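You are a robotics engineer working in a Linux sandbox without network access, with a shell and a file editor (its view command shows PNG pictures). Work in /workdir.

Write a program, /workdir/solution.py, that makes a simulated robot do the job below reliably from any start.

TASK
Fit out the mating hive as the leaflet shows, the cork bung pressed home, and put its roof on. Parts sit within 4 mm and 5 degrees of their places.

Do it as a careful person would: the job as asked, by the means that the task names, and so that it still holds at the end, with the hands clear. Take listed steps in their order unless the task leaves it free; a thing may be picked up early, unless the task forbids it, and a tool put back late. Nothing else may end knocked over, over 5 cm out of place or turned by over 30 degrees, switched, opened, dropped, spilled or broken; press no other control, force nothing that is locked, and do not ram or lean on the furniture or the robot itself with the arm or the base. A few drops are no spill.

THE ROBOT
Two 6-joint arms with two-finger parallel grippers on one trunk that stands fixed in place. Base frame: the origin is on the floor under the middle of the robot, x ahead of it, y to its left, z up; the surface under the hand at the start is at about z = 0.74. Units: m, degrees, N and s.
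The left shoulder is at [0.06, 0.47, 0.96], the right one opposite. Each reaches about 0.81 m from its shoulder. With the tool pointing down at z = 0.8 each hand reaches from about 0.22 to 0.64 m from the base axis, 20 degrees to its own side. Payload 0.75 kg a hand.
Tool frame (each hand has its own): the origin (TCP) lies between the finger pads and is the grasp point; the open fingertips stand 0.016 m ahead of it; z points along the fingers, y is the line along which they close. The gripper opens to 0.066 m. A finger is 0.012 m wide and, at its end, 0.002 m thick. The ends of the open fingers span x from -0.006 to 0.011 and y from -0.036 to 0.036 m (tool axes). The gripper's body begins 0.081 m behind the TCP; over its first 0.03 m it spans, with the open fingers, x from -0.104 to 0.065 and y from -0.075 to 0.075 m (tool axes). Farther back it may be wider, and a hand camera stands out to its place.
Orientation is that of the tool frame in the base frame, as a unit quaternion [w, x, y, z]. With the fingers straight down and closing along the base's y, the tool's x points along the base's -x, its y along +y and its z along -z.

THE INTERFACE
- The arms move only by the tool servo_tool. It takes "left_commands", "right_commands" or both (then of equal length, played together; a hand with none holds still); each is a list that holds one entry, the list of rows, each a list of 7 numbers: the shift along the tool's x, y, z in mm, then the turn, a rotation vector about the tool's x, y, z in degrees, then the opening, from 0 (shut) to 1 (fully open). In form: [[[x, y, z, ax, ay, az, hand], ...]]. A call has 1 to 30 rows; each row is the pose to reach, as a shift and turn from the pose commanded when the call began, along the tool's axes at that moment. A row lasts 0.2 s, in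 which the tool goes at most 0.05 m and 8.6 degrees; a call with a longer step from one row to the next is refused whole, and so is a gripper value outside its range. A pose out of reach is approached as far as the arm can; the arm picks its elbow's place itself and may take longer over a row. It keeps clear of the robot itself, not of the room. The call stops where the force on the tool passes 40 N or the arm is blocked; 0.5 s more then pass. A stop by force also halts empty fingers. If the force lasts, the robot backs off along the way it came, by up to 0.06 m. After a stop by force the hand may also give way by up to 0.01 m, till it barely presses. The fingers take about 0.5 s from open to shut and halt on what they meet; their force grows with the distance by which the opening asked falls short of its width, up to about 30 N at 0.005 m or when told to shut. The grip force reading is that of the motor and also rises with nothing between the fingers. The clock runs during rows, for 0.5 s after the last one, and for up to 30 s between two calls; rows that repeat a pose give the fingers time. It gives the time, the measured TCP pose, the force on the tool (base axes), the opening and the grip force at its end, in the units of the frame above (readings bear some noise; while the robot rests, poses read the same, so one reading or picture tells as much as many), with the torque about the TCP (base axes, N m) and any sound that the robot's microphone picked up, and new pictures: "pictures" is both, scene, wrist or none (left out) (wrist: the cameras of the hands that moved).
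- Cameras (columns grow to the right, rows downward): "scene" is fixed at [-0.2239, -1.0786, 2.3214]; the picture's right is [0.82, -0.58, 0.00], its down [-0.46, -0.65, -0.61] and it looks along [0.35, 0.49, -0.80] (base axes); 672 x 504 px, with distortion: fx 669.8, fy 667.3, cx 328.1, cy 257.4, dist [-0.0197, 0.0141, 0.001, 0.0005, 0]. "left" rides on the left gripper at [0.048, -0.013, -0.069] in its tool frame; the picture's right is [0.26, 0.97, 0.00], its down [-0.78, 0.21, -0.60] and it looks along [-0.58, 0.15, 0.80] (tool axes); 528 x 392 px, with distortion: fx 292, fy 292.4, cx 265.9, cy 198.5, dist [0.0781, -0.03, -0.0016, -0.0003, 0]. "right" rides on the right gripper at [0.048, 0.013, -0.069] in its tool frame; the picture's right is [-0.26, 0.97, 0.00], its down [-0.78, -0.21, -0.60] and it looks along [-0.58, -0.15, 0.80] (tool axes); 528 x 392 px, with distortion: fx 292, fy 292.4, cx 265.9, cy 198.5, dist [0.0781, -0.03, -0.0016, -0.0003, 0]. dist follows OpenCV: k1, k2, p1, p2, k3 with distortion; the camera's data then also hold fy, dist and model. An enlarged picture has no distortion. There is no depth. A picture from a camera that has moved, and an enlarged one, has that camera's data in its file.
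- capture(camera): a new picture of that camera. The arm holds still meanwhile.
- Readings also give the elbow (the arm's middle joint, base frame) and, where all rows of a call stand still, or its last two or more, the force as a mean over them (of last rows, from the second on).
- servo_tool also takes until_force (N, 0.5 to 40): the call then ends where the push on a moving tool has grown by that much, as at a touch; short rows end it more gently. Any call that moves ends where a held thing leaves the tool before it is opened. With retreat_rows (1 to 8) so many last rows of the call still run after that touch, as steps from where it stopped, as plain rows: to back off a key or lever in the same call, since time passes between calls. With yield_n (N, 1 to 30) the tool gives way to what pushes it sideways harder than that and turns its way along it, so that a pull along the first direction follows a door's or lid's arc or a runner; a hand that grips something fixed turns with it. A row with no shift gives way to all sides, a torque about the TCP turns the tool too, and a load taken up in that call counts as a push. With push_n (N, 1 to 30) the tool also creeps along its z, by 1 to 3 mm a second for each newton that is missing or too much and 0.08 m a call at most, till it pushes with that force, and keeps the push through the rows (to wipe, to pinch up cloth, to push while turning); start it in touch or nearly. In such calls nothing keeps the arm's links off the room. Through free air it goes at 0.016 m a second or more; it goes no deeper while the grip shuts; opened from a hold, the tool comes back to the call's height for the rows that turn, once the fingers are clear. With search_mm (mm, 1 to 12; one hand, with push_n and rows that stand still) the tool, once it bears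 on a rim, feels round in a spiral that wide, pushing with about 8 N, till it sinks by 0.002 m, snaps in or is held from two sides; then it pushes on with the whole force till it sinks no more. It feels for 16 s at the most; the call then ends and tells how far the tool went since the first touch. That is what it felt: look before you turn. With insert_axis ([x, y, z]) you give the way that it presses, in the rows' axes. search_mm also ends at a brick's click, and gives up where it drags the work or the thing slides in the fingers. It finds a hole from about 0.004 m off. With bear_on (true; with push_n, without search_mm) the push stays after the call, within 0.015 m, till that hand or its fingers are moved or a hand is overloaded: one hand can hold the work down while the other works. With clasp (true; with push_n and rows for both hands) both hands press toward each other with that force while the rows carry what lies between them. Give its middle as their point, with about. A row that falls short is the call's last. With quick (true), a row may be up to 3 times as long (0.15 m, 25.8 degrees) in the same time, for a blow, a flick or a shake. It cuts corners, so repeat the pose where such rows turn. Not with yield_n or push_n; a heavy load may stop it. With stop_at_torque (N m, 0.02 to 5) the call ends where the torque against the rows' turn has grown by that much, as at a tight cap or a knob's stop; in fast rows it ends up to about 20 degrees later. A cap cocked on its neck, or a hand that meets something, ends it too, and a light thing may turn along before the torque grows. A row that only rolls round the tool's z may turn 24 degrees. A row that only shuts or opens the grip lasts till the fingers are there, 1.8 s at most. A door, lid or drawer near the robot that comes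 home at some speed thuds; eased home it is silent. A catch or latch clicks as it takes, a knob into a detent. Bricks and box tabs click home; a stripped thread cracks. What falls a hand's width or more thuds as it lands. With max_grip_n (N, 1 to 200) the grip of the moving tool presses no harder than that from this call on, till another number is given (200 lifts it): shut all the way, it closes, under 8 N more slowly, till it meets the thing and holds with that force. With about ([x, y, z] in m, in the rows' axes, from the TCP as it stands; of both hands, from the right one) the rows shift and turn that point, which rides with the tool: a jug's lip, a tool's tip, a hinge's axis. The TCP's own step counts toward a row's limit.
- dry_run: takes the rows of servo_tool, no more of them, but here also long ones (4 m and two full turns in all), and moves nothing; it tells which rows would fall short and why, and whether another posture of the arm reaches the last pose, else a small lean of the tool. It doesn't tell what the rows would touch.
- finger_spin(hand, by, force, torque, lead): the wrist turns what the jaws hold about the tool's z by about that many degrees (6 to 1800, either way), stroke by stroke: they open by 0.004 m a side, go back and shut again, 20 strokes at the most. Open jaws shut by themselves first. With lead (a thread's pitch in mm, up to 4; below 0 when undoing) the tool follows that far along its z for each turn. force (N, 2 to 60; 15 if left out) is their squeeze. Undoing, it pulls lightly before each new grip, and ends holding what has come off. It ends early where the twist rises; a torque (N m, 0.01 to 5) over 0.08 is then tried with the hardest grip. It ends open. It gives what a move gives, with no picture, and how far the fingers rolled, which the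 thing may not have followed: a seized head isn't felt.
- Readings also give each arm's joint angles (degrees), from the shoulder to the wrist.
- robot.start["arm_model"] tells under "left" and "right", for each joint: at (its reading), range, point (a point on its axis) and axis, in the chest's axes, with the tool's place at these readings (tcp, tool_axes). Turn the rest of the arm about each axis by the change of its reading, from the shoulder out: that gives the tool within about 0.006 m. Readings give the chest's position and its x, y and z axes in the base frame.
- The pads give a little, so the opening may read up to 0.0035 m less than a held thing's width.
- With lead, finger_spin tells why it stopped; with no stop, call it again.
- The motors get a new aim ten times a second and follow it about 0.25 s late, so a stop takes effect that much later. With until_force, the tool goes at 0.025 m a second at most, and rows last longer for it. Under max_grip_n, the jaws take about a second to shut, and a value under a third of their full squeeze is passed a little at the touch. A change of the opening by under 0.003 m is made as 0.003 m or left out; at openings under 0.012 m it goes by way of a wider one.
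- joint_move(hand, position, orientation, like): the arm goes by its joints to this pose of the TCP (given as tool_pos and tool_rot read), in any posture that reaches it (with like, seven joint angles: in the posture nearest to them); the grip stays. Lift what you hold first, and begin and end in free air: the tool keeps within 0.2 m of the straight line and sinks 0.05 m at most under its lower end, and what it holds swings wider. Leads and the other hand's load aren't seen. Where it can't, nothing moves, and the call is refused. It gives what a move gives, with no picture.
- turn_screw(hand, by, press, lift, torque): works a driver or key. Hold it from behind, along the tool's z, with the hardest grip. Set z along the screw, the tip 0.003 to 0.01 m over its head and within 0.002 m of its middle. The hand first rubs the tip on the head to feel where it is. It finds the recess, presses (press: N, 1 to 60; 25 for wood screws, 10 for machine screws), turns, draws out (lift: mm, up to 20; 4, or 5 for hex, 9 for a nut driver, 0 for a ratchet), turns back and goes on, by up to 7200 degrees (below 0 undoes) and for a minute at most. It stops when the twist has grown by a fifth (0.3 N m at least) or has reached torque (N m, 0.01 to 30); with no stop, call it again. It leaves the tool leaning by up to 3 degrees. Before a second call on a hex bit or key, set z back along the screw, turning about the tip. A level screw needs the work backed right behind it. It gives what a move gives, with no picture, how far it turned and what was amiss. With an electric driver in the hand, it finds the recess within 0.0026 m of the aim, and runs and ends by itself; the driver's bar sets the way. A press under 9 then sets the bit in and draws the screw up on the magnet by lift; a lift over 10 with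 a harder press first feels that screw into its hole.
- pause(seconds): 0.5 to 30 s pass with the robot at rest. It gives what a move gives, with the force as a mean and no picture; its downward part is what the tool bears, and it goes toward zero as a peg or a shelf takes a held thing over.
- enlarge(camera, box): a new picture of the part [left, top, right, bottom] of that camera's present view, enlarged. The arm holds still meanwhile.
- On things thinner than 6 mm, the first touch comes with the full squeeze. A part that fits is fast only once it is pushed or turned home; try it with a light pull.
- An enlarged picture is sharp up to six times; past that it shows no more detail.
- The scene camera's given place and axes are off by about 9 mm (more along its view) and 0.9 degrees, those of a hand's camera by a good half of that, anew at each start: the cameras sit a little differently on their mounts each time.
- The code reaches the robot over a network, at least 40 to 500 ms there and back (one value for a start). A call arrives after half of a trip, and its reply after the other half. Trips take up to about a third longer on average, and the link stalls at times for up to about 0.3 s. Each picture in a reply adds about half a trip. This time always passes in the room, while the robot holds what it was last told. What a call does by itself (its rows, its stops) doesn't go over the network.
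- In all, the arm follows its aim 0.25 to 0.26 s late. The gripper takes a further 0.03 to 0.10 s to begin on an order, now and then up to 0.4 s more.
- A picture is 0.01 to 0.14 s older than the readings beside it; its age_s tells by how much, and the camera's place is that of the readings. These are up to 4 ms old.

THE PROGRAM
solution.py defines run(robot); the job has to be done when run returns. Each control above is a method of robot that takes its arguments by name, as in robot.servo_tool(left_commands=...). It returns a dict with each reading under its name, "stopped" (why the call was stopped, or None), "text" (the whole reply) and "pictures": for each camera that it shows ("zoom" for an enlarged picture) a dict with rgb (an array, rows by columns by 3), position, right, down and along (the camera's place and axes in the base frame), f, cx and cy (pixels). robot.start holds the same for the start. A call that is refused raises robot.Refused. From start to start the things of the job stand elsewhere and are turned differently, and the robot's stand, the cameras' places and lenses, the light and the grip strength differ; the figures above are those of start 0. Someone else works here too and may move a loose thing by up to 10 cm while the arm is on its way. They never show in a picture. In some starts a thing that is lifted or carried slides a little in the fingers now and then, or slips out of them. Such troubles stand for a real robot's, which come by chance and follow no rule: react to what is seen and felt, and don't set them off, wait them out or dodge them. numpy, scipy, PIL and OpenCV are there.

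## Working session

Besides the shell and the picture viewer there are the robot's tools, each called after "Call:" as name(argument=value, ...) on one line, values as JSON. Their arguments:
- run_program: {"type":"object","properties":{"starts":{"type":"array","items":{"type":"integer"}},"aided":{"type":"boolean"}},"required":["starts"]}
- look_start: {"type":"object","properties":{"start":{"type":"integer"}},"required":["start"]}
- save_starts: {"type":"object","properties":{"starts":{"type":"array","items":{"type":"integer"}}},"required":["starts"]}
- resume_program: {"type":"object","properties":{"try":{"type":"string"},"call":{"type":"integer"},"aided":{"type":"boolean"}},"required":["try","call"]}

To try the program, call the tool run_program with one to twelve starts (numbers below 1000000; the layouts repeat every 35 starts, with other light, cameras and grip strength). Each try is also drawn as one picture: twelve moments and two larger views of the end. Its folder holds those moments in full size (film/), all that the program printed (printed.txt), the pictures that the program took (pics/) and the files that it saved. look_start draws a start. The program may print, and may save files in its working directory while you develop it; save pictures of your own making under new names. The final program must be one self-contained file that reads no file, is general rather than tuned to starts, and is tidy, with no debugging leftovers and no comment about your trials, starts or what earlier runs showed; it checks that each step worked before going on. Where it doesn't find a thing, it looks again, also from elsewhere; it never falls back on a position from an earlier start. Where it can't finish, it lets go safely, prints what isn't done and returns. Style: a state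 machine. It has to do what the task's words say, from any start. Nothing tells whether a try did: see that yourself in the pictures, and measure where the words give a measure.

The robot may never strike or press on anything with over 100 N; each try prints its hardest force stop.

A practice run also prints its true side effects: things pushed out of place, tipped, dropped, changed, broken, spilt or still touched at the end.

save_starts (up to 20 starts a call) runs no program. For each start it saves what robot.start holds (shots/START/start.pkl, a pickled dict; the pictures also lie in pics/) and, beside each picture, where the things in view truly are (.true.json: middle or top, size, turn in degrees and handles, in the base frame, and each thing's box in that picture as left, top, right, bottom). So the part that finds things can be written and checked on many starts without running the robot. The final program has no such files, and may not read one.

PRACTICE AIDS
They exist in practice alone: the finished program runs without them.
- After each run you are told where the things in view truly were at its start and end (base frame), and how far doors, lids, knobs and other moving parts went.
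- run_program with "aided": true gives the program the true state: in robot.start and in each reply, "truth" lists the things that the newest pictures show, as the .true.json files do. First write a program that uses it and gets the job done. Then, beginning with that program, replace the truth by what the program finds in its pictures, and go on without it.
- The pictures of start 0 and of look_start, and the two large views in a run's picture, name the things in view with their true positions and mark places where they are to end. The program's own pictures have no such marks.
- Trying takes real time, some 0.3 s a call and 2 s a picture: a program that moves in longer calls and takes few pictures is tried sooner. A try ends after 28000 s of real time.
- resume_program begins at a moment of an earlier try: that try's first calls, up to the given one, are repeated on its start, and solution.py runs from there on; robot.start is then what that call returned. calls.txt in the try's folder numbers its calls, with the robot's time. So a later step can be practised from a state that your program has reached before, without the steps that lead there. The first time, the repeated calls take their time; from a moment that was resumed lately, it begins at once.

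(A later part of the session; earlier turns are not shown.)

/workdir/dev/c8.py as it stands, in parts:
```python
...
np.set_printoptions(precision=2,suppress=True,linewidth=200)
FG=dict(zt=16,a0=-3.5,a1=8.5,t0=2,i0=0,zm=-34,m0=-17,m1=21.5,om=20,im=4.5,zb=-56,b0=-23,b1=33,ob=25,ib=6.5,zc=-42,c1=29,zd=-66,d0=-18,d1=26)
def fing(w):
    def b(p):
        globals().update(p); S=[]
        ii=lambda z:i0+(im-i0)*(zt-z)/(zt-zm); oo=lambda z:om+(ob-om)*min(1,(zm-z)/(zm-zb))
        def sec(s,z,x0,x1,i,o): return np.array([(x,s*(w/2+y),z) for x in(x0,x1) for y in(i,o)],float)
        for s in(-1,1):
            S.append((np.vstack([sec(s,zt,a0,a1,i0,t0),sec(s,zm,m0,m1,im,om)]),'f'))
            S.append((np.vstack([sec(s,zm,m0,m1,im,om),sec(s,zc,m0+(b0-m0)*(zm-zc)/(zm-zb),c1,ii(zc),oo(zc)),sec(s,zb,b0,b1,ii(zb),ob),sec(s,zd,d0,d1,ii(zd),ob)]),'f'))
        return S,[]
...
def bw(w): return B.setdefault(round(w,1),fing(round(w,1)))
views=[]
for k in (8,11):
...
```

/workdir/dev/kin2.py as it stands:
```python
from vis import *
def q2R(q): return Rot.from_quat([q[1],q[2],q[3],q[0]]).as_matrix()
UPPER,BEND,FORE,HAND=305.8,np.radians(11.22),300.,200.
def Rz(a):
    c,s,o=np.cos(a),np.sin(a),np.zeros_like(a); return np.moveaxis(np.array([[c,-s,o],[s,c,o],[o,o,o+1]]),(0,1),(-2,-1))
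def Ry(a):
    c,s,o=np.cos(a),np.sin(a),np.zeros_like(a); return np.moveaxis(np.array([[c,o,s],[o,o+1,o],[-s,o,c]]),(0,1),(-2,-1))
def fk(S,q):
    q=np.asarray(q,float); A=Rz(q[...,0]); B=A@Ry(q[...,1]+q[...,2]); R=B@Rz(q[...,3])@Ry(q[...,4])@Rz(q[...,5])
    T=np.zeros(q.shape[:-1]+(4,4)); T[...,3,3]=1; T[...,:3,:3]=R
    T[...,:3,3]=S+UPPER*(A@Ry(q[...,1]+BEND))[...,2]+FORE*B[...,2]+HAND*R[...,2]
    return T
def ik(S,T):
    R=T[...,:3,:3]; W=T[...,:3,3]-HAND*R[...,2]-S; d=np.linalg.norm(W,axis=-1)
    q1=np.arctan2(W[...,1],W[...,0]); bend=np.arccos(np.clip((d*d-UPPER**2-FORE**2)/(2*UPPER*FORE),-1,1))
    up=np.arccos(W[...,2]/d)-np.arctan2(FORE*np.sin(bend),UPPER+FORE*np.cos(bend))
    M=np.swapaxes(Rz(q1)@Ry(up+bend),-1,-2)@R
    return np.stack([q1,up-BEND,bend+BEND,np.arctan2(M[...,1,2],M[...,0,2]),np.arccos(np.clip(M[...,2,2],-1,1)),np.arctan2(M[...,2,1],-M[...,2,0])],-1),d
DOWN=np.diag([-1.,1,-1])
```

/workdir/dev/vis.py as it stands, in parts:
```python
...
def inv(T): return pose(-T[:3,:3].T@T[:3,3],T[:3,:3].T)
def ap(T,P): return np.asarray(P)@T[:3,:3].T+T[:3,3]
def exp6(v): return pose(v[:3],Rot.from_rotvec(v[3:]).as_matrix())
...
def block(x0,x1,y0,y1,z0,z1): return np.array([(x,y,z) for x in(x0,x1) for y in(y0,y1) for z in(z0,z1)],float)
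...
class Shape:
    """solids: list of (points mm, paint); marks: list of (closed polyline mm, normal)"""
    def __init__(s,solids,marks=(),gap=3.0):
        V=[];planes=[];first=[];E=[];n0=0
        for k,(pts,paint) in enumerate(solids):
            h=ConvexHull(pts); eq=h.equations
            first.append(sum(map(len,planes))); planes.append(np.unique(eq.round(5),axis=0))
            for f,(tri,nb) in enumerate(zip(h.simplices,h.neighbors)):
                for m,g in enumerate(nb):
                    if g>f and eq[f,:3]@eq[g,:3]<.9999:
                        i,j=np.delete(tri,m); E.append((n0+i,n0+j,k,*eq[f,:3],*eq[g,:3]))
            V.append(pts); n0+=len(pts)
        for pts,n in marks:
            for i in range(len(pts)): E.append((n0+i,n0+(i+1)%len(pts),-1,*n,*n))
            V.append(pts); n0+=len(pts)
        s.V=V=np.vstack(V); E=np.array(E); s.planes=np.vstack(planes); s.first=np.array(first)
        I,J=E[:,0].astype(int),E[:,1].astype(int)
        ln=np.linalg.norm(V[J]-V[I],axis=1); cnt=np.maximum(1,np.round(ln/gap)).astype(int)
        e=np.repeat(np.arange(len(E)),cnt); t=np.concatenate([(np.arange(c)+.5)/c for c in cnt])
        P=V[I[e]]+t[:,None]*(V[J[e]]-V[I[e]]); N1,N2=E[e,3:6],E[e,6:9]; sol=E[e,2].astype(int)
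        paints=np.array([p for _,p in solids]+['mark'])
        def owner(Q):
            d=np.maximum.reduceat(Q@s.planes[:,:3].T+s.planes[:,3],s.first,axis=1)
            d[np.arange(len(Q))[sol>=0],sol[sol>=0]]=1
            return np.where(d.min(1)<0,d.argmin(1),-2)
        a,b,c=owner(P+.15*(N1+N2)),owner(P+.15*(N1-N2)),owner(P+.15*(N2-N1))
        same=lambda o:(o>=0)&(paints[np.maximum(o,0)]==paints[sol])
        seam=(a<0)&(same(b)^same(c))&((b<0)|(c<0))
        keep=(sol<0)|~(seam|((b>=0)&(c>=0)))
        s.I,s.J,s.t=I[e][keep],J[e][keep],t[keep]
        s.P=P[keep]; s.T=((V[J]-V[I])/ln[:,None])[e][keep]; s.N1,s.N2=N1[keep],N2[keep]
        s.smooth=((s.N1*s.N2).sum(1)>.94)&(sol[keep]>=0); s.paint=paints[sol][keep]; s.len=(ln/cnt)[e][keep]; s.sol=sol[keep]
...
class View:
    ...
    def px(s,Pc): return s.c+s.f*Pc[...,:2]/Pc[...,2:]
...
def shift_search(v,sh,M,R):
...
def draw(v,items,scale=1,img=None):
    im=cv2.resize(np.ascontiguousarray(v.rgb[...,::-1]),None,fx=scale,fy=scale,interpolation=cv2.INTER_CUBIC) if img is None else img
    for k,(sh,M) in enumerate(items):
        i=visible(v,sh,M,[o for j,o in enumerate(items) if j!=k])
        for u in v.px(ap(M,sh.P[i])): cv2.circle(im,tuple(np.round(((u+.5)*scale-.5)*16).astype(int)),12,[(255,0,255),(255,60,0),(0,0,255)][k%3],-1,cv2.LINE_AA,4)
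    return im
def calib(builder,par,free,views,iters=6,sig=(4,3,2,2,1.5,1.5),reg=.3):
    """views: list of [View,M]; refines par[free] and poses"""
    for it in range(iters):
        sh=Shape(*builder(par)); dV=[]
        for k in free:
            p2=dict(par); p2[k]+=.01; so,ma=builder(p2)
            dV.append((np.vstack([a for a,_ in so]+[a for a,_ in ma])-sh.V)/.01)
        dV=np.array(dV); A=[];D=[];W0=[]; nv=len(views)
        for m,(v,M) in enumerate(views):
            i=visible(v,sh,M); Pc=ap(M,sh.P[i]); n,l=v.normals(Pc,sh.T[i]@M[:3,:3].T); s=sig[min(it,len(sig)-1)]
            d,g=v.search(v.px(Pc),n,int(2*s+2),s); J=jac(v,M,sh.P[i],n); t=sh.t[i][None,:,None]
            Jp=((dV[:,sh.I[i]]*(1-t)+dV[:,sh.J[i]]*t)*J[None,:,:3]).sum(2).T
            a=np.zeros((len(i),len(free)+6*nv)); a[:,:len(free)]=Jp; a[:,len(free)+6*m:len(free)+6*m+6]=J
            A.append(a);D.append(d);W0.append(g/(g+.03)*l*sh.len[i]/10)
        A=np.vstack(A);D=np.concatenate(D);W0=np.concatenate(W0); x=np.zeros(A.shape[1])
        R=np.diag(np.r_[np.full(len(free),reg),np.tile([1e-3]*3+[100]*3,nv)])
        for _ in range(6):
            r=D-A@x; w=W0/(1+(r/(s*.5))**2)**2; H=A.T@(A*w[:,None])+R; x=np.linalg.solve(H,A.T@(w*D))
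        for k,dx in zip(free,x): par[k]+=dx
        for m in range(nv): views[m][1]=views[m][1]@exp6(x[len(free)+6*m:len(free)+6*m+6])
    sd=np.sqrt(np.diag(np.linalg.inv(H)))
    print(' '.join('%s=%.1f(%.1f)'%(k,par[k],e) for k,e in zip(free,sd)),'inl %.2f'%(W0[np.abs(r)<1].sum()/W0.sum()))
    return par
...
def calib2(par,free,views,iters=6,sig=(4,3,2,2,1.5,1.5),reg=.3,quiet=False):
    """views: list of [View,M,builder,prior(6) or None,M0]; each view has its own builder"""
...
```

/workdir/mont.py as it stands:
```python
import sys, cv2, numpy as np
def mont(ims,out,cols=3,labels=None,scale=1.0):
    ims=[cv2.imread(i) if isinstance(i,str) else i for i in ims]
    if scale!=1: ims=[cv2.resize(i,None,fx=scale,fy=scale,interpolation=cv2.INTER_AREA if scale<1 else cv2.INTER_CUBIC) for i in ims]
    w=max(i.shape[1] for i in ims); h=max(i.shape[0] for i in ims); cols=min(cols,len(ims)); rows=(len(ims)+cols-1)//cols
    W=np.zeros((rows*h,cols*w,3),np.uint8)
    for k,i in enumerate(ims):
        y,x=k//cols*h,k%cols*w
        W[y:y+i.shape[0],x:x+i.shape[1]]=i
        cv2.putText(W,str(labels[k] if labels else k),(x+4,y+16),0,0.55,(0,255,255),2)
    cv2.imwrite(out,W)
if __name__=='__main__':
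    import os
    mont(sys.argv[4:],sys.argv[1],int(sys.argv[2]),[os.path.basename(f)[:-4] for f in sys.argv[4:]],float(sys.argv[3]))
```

View /workdir/pics/a.png

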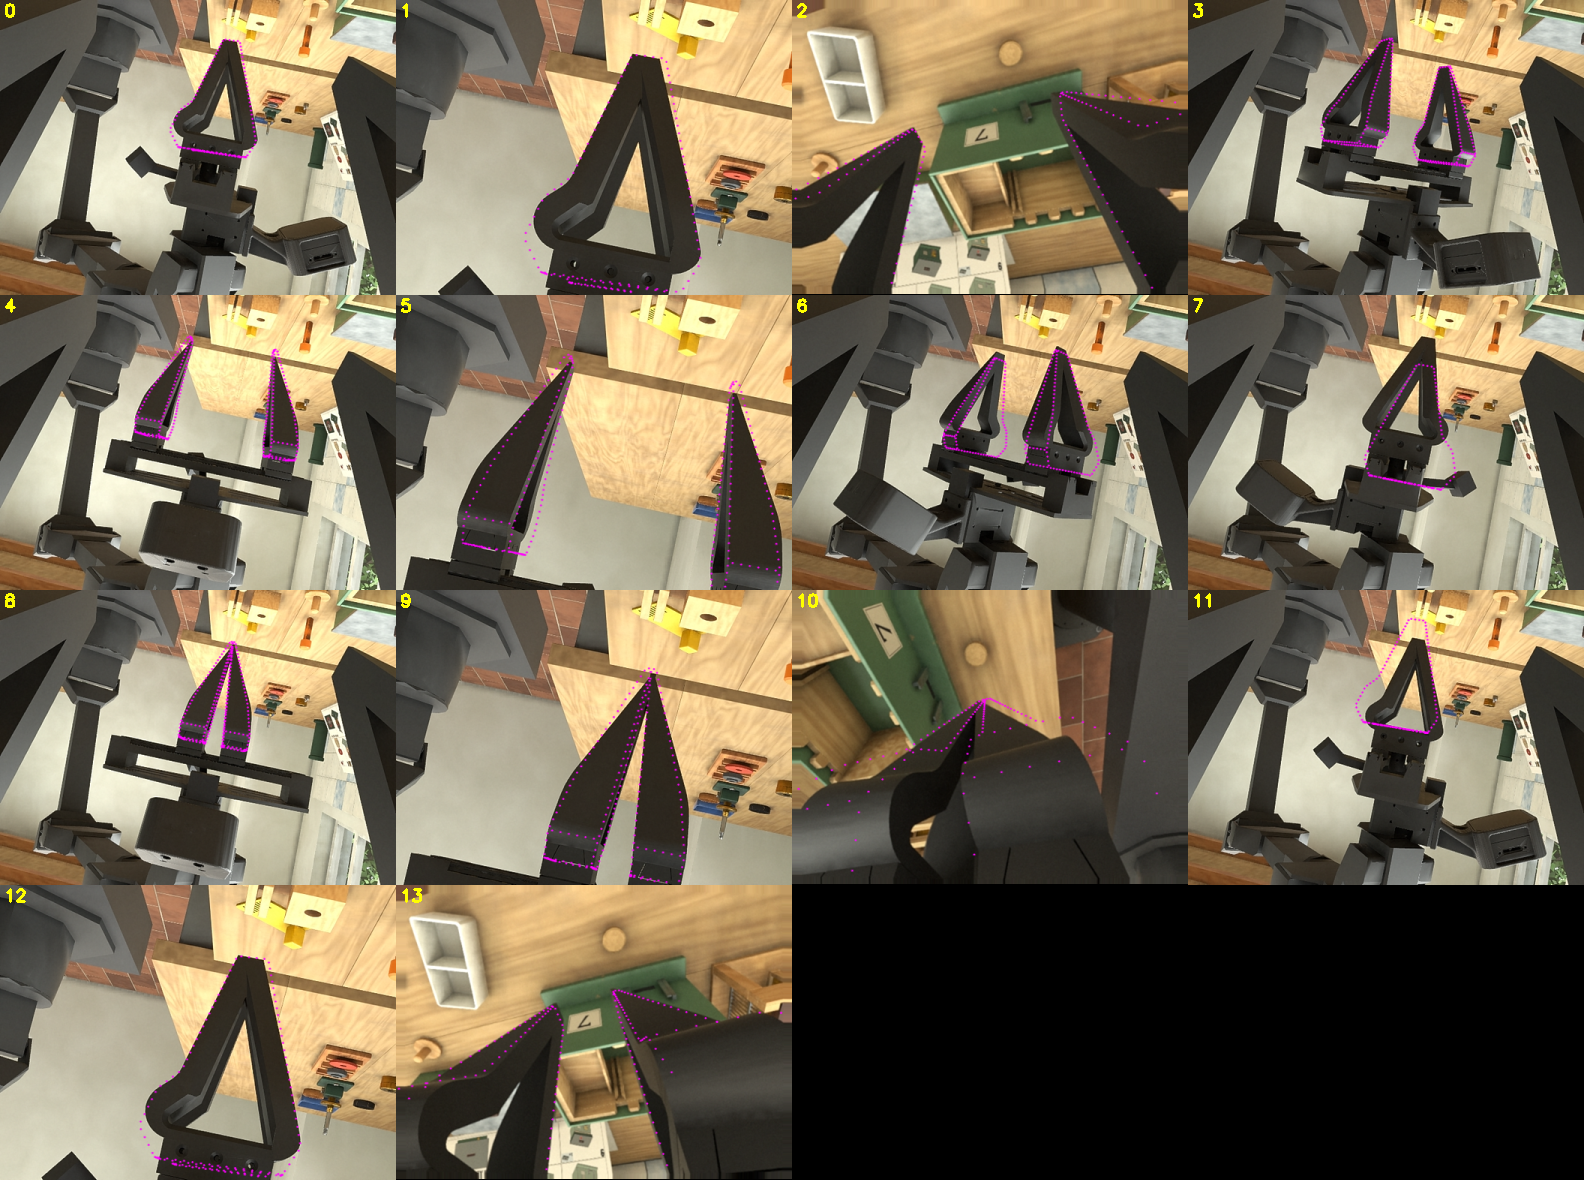

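```bash
cd /workdir/dev && python3 - <<'E'
s=open('c8.py').read()
a=s.index('views=[]')
s=s[:a].replace("FG=dict(zt=16,a0=-3.5,a1=8.5,t0=2,i0=0,zm=-34,m0=-17,m1=21.5,om=20,im=4.5,zb=-56,b0=-23,b1=33,ob=25,ib=6.5,zc=-42,c1=29,zd=-66,d0=-18,d1=26)","FG=dict(zt=16,a0=-2.5,a1=7.5,t0=1.5,i0=0,zm=-33,m0=-15,m1=21,om=20,im=4.5,zb=-49,b0=-20,b1=31,ob=23,ib=6.5,zc=-40,c1=29,zd=-58,d0=-17,d1=26)")+'''
views=[];info=[]
for k in (8,11):
    L=pickle.load(open(f'../runs/010_start{k}/log.pkl','rb'))
    for i,e in enumerate(L):
        if e['kind']=='go': r=e['r']
        elif e['tag'] in('grip','own'):
            v=View(e['pic']); M=inv(v.T)@e['T']['right']; w=r['right_opening']*1000; M0=M
            if e['tag']=='grip':
                if i==198: sh=Shape(*bw(w)(FG)); E=None
                if E is None:
                    e2=L[206]; v2=View(e2['pic']); M2=inv(v2.T)@e2['T']['right']; E=shift_search(v2,sh,M2,90)@inv(M2)
                    E=v2.T@E@inv(v2.T)
                M=inv(v.T)@E@e['T']['right']
            views.append([v,M,bw(w),(4,4,4,.01,.01,.01),M]); info.append((k,e['tag'],e['T']['right']))
from scipy.optimize import least_squares
for it in range(7):
    sg=[(12,8,6),(8,6,4),(6,4,3),(4,3,2),(3,2,2),(2,2,1.5),(2,1.5,1.5)][it]
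    calib2(FG,[k for k in FG if k not in('zt','ib')] if it>0 else [],views,iters=3,sig=sg,reg=.5)
    for k in (8,11):
        for tag in('grip','own'):
            I=[j for j,(kk,t,_) in enumerate(info) if kk==k and t==tag]
            P=block(-20,20,-40,40,-50,16)
            nom=lambda j,x:inv(views[j][0].T)@info[I[0]][2]@exp6(x)@inv(info[I[0]][2])@info[j][2] if tag=='grip' else inv(views[j][0].T)@info[j][2]@exp6(x)
            def res(x): return np.concatenate([(views[j][0].px(ap(nom(j,x),P))-views[j][0].px(ap(views[j][1],P))).ravel()*(500/views[j][0].f if tag=='grip' else .2) for j in I]+[x[3:]*(0 if tag=='grip' else 100)])
            x=least_squares(res,np.zeros(6),loss='soft_l1').x
            for j in I: views[j][1]=views[j][4]=nom(j,x); views[j][3]=(1,1,1,.004,.004,.004) if it>1 else (3,3,3,.01,.01,.01)
            if it==6: print(k,tag,x*[1,1,1,57,57,57])
pickle.dump([[v,M] for v,M,*_ in views],open('/tmp/v.pkl','wb'))
mont([draw(v,[(Shape(*b(FG)),M)]) for v,M,b,*_ in [views[j] for j in(1,2,3,5,6,7,9,10,13)]],'../pics/a.png',3,None,1)
'''
open('c8.py','w').write(s)
E
python3 c8.py
```

```text
 inl 0.39
a0=-0.6(0.4) a1=7.1(0.4) t0=0.2(0.2) i0=-0.8(0.1) zm=-33.9(0.4) m0=-19.2(0.4) m1=17.2(0.4) om=22.8(0.2) im=4.4(0.1) zb=-48.1(0.3) b0=-24.5(0.4) b1=29.2(0.4) ob=25.1(0.1) zc=-39.7(0.4) c1=27.3(0.4) zd=-56.7(0.3) d0=-15.8(0.5) d1=23.4(0.4) inl 0.62
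a0=-1.3(0.4) a1=6.6(0.4) t0=-0.2(0.2) i0=-1.0(0.1) zm=-34.3(0.4) m0=-20.5(0.4) m1=16.4(0.4) om=22.6(0.2) im=4.3(0.1) zb=-47.9(0.3) b0=-25.7(0.4) b1=28.2(0.4) ob=24.9(0.1) zc=-40.8(0.4) c1=27.3(0.4) zd=-56.3(0.3) d0=-17.2(0.5) d1=22.8(0.4) inl 0.70
a0=-0.8(0.3) a1=7.0(0.2) t0=-0.0(0.2) i0=-0.7(0.1) zm=-34.8(0.4) m0=-20.4(0.3) m1=16.9(0.2) om=22.7(0.2) im=4.5(0.1) zb=-48.2(0.2) b0=-25.4(0.3) b1=28.6(0.3) ob=24.9(0.2) zc=-41.1(0.4) c1=28.0(0.3) zd=-56.3(0.2) d0=-17.5(0.4) d1=23.2(0.3) inl 0.62
a0=-0.6(0.3) a1=7.2(0.2) t0=-0.1(0.2) i0=-0.7(0.1) zm=-34.7(0.3) m0=-20.1(0.3) m1=17.1(0.2) om=22.7(0.2) im=4.5(0.1) zb=-48.2(0.2) b0=-25.1(0.3) b1=28.9(0.3) ob=25.0(0.2) zc=-41.1(0.4) c1=28.3(0.3) zd=-56.4(0.2) d0=-17.1(0.4) d1=23.5(0.3) inl 0.64
a0=-0.4(0.3) a1=7.3(0.2) t0=-0.1(0.2) i0=-0.6(0.1) zm=-34.7(0.4) m0=-19.9(0.3) m1=17.2(0.2) om=22.6(0.2) im=4.6(0.1) zb=-48.3(0.2) b0=-24.9(0.3) b1=29.1(0.3) ob=25.2(0.2) zc=-40.8(0.4) c1=28.4(0.3) zd=-56.5(0.2) d0=-17.0(0.5) d1=23.9(0.3) inl 0.62
a0=-0.4(0.3) a1=7.4(0.2) t0=-0.2(0.2) i0=-0.6(0.1) zm=-34.6(0.4) m0=-19.8(0.3) m1=17.2(0.2) om=22.5(0.2) im=4.6(0.1) zb=-48.3(0.2) b0=-24.9(0.3) b1=29.2(0.3) ob=25.3(0.2) zc=-40.9(0.4) c1=28.7(0.3) zd=-56.6(0.2) d0=-16.9(0.4) d1=24.2(0.3) inl 0.61
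8 grip [ 5.99  4.7  10.81 -2.12 -1.44  1.61]
8 own [ 0.87 -1.94 -0.09  0.14 -0.07 -0.06]
11 grip [-0.46  8.92 -2.43 -0.77  0.55  1.7 ]
11 own [ 1.87  2.07 -2.94 -0.22 -0.03  0.12]
```

View /workdir/pics/a.png

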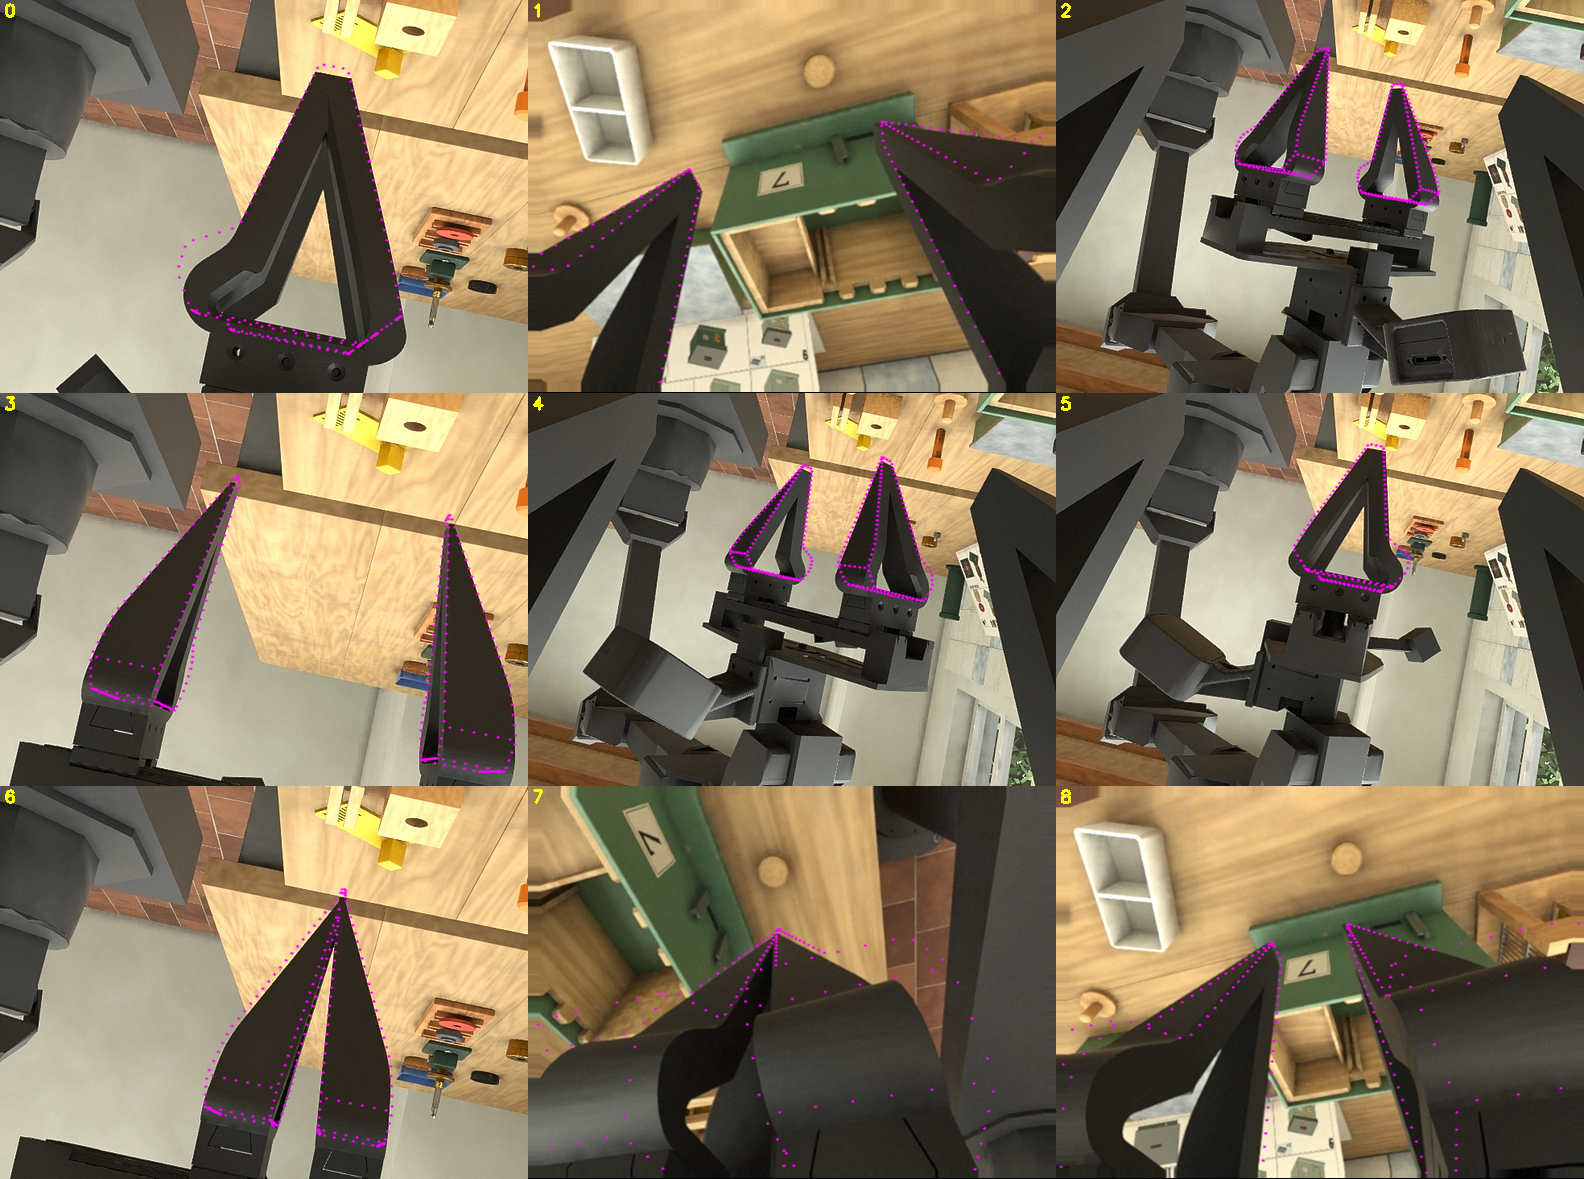

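```bash
cd /workdir/dev && sed -i 's/^FG=dict.*/FG=dict(zt=16,a0=-2.5,a1=8.5,t0=1,i0=-.5,zm=-36,m0=-19,m1=19,om=21,im=4.5,zb=-53,b0=-24,b1=29,ob=24,ib=6.5,zc=-43,c1=26,zd=-61,d0=-18,d1=24)/' c8.py && sed -i 's/sh=Shape(\*builder(par)); dV=\[\]$/sh=Shape(*builder(par),gap=GAP[0]); dV=[]/' vis.py && echo 'GAP=[3.]' >> vis.py && sed -i 's/^B={}/B={}; GAP[0]=1.2/; s/^views=\[\];info=\[\]/views=[];info=[]/' c8.py && sed -i "s/if it>0 else \[\]/if it>1 else []/; s/\[(12,8,6),(8,6,4),(6,4,3)/[(12,8,6),(8,8,6),(8,6,4)/" c8.py && python3 c8.py | tail -5
```

```text
a0=-0.7(0.3) a1=7.8(0.2) t0=-0.8(0.1) i0=-0.7(0.2) zm=-36.1(0.5) m0=-21.0(0.3) m1=18.2(0.3) om=23.0(0.2) im=4.8(0.1) zb=-50.6(0.2) b0=-26.5(0.3) b1=27.5(0.3) ob=25.5(0.2) zc=-41.5(0.5) c1=24.3(0.4) zd=-57.5(0.2) d0=-21.7(0.6) d1=26.1(0.4) inl 0.64
8 grip [ 6.01  1.59 12.28 -3.67 -1.6   1.51]
8 own [ 1.32 -2.19 -1.53 -0.01 -0.14  0.04]
11 grip [-0.91  7.94 -0.76 -0.26  0.84  2.37]
11 own [ 3.04  2.44 -6.56  0.14 -0.06 -0.07]
```

View /workdir/pics/a.png

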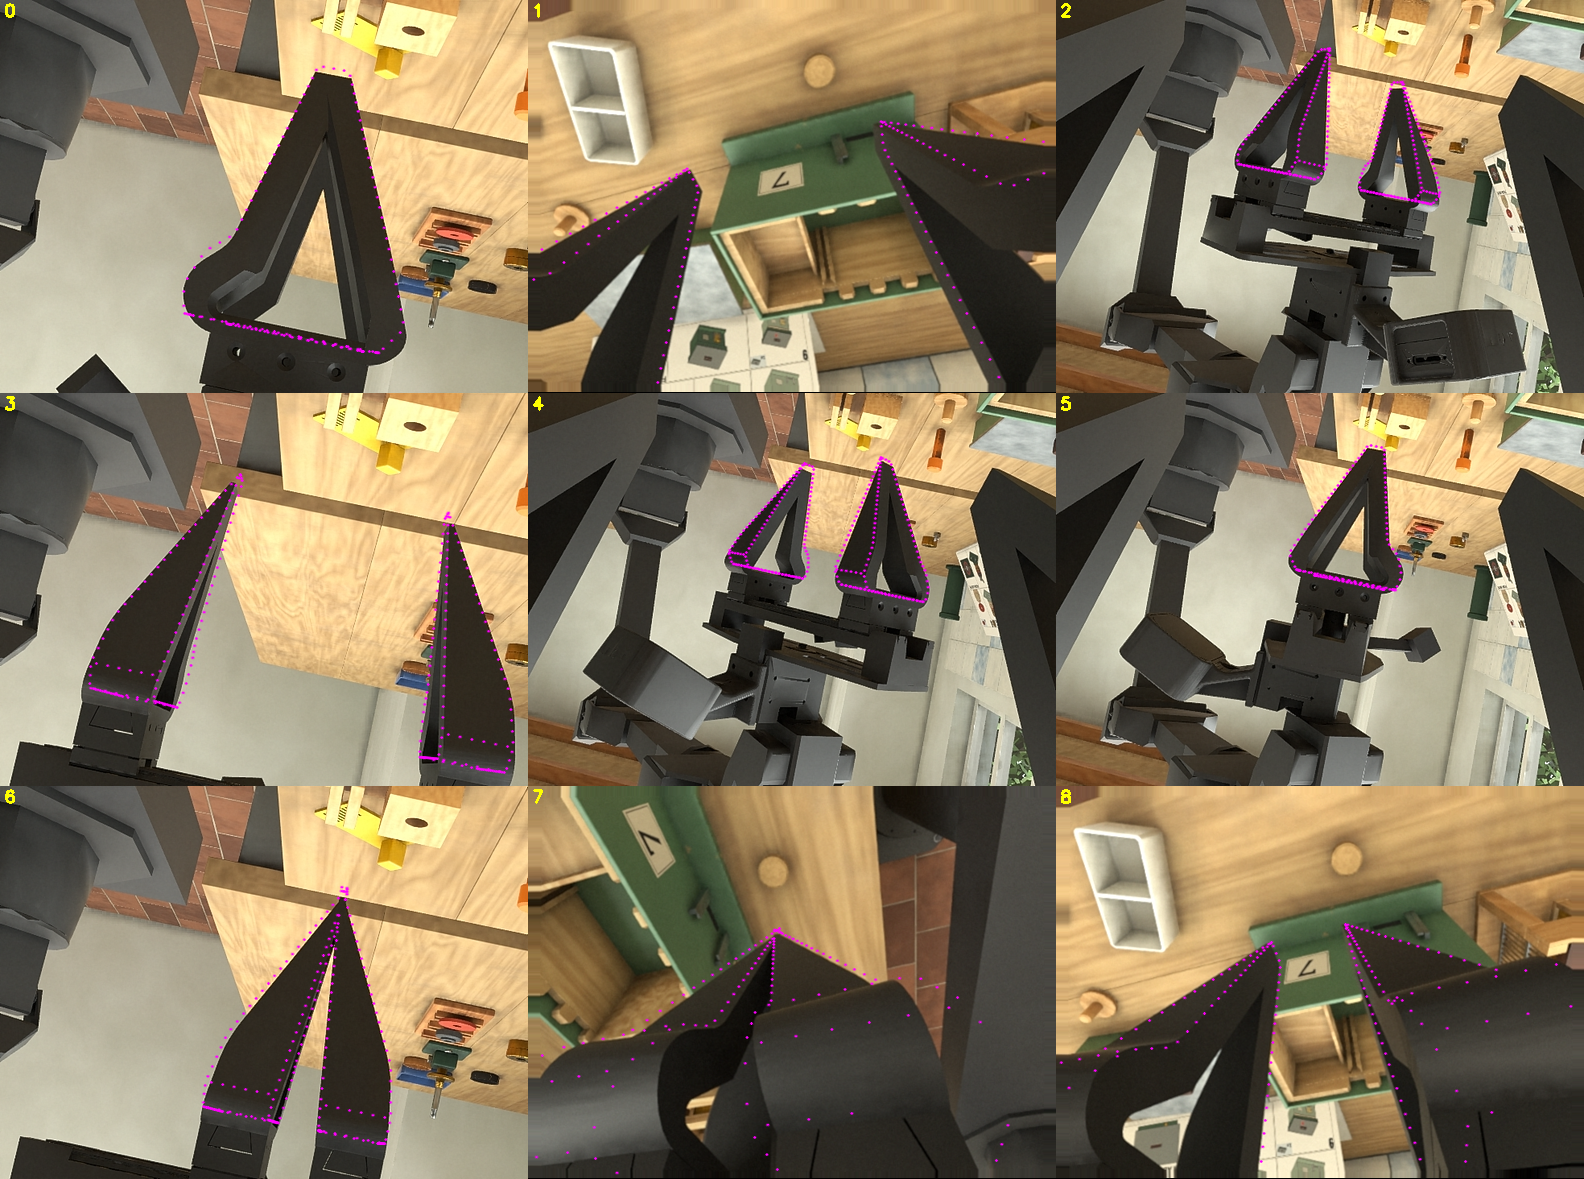

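```bash
cd /workdir/dev && sed -i "s/keep=(sol<0)|~(seam|((b>=0)&(c>=0)))/keep=((sol<0)|~(seam|((b>=0)\&(c>=0))))\&(paints[sol]!='blind')/" vis.py && python3 - <<'E'
s=open('c8.py').read()
s=s.replace("sec(s,zd,d0,d1,ii(zd),ob)]),'f')","sec(s,zd,d0,d1,ii(zd),ob)]),'blind')")
s=s.replace("sec(s,zt,a0,a1,i0,t0)","sec(s,zt,a1-10.4,a1,i0,i0+1)")
import re
s=re.sub(r"FG=dict.*","FG=dict(zt=16,a0=-2.5,a1=8,t0=1,i0=0,zm=-36,m0=-19,m1=19,om=21,im=4.5,zb=-53,b0=-24,b1=29,ob=24,ib=6.5,zc=-44,c1=26,zd=-61,d0=-18,d1=24)",s)
s=s.replace("[k for k in FG if k not in('zt','ib')]","['i0','m0','m1','om','im']")
open('c8.py','w').write(s)
E
python3 c8.py | tail -7
```

```text
i0=-0.5(0.1) m0=-21.2(0.2) m1=18.0(0.1) om=24.0(0.1) im=5.0(0.1) inl 0.72
i0=-0.5(0.1) m0=-21.1(0.2) m1=18.1(0.2) om=24.0(0.1) im=4.9(0.1) inl 0.71
i0=-0.5(0.1) m0=-21.1(0.2) m1=18.1(0.2) om=24.0(0.1) im=4.9(0.1) inl 0.72
8 grip [ 6.12  4.88  7.76 -1.6  -1.18  1.6 ]
8 own [-0.78 -3.74  2.66  0.23 -0.11 -0.1 ]
11 grip [-0.92  6.59 -2.26  1.    0.74  2.42]
11 own [ 0.77  3.74 -2.75 -0.5  -0.28  0.31]
```

View /workdir/pics/a.png

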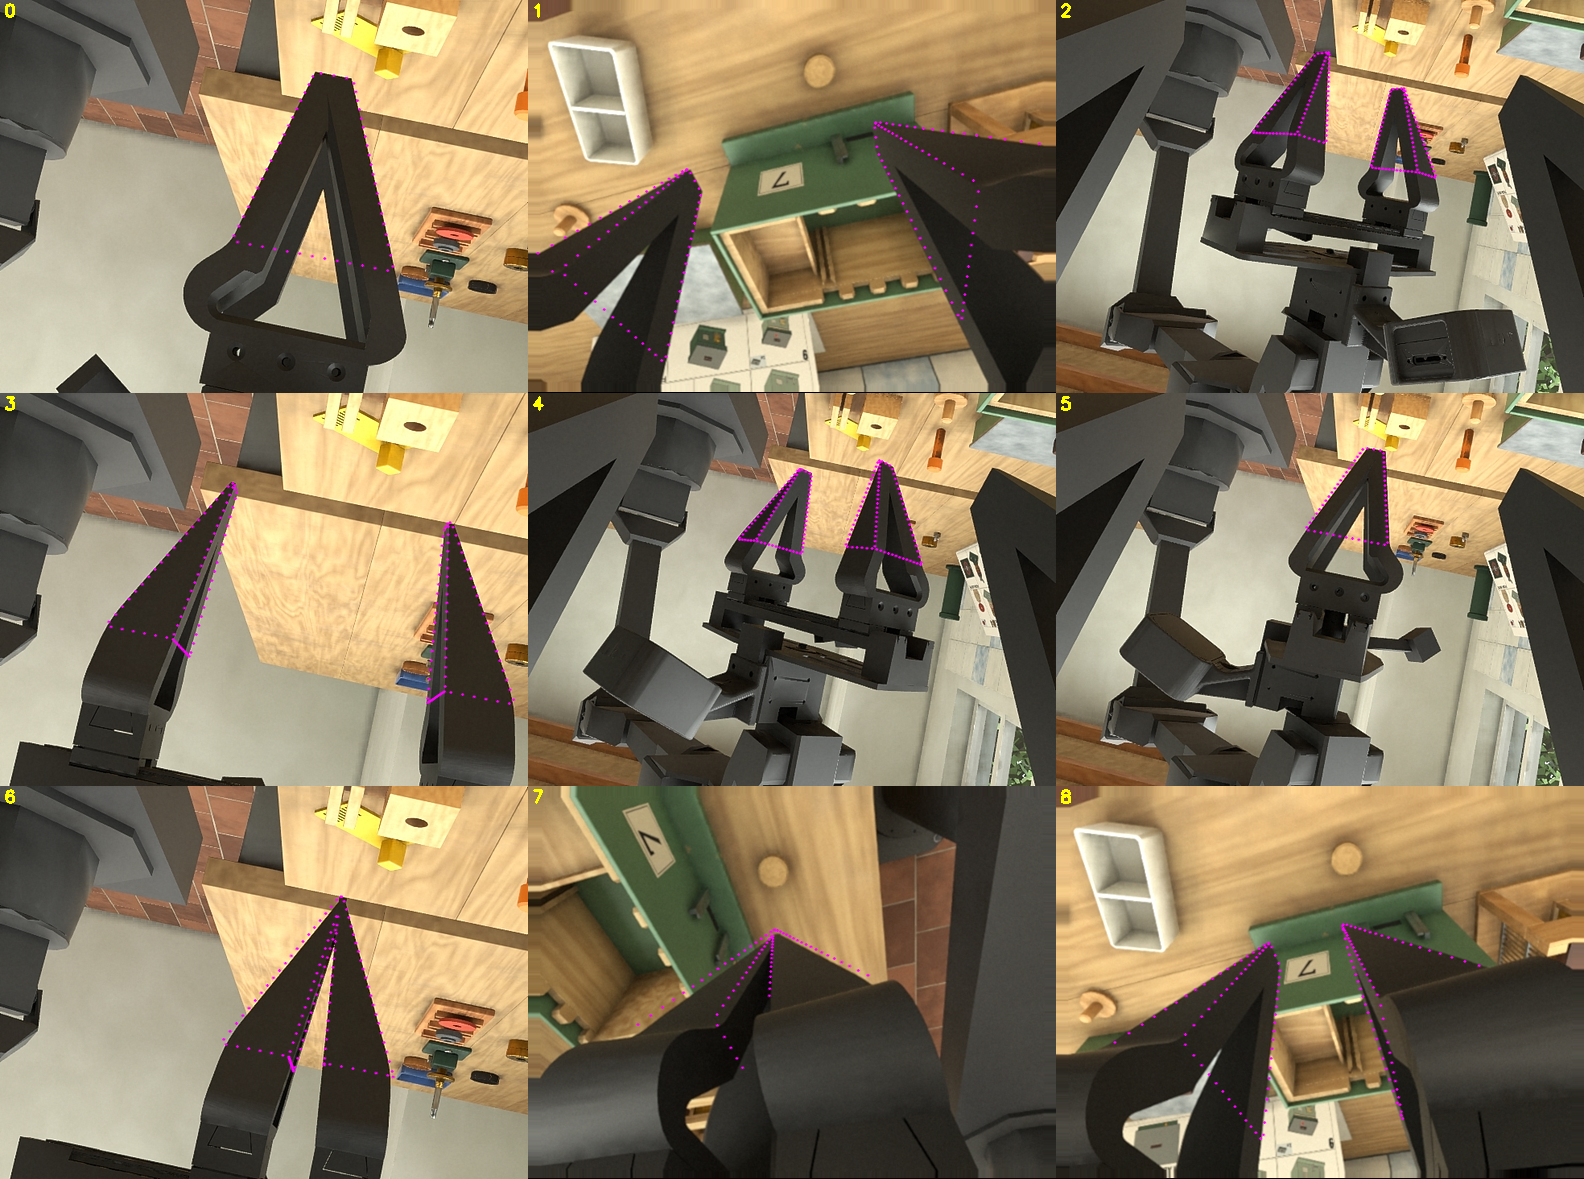

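```bash
cd /workdir/dev && cat > c9.py <<'E'
import pickle,sys; sys.path.append('..')
from kin2 import *
from mont import mont
V=pickle.load(open('/tmp/v.pkl','rb'))
def wire(im,v,M,P,col):
    u=v.px(ap(M,P))
    for i in range(8):
        for b in(1,2,4):
            if not i&b: cv2.line(im,tuple(u[i].round().astype(int)),tuple(u[i|b].round().astype(int)),col,1,cv2.LINE_AA)
ims=[]
for j in(0,4,7,14,18,21):
    v,M=V[j]; im=np.ascontiguousarray((255*(v.rgb[...,::-1]/255.)**.6).astype(np.uint8))
    for P,c in[(block(-25,29,38,59,-62,-36),(255,0,255)),(block(-22,20,40,62,-82,-62),(255,0,0)),(block(-25,30,-75,75,-108,-81),(0,0,255)),(block(-22,22,-25,25,-160,-108),(0,200,0)),(block(-115,-60,-35,35,-135,-85),(0,255,255)),(block(44,66,3,23,-88,-66),(255,255,0))]: wire(im,v,M,P,c)
    ims.append(im)
mont(ims,'../pics/a.png',3,None,1)
E
python3 c9.py
```

```text
(no output)
```

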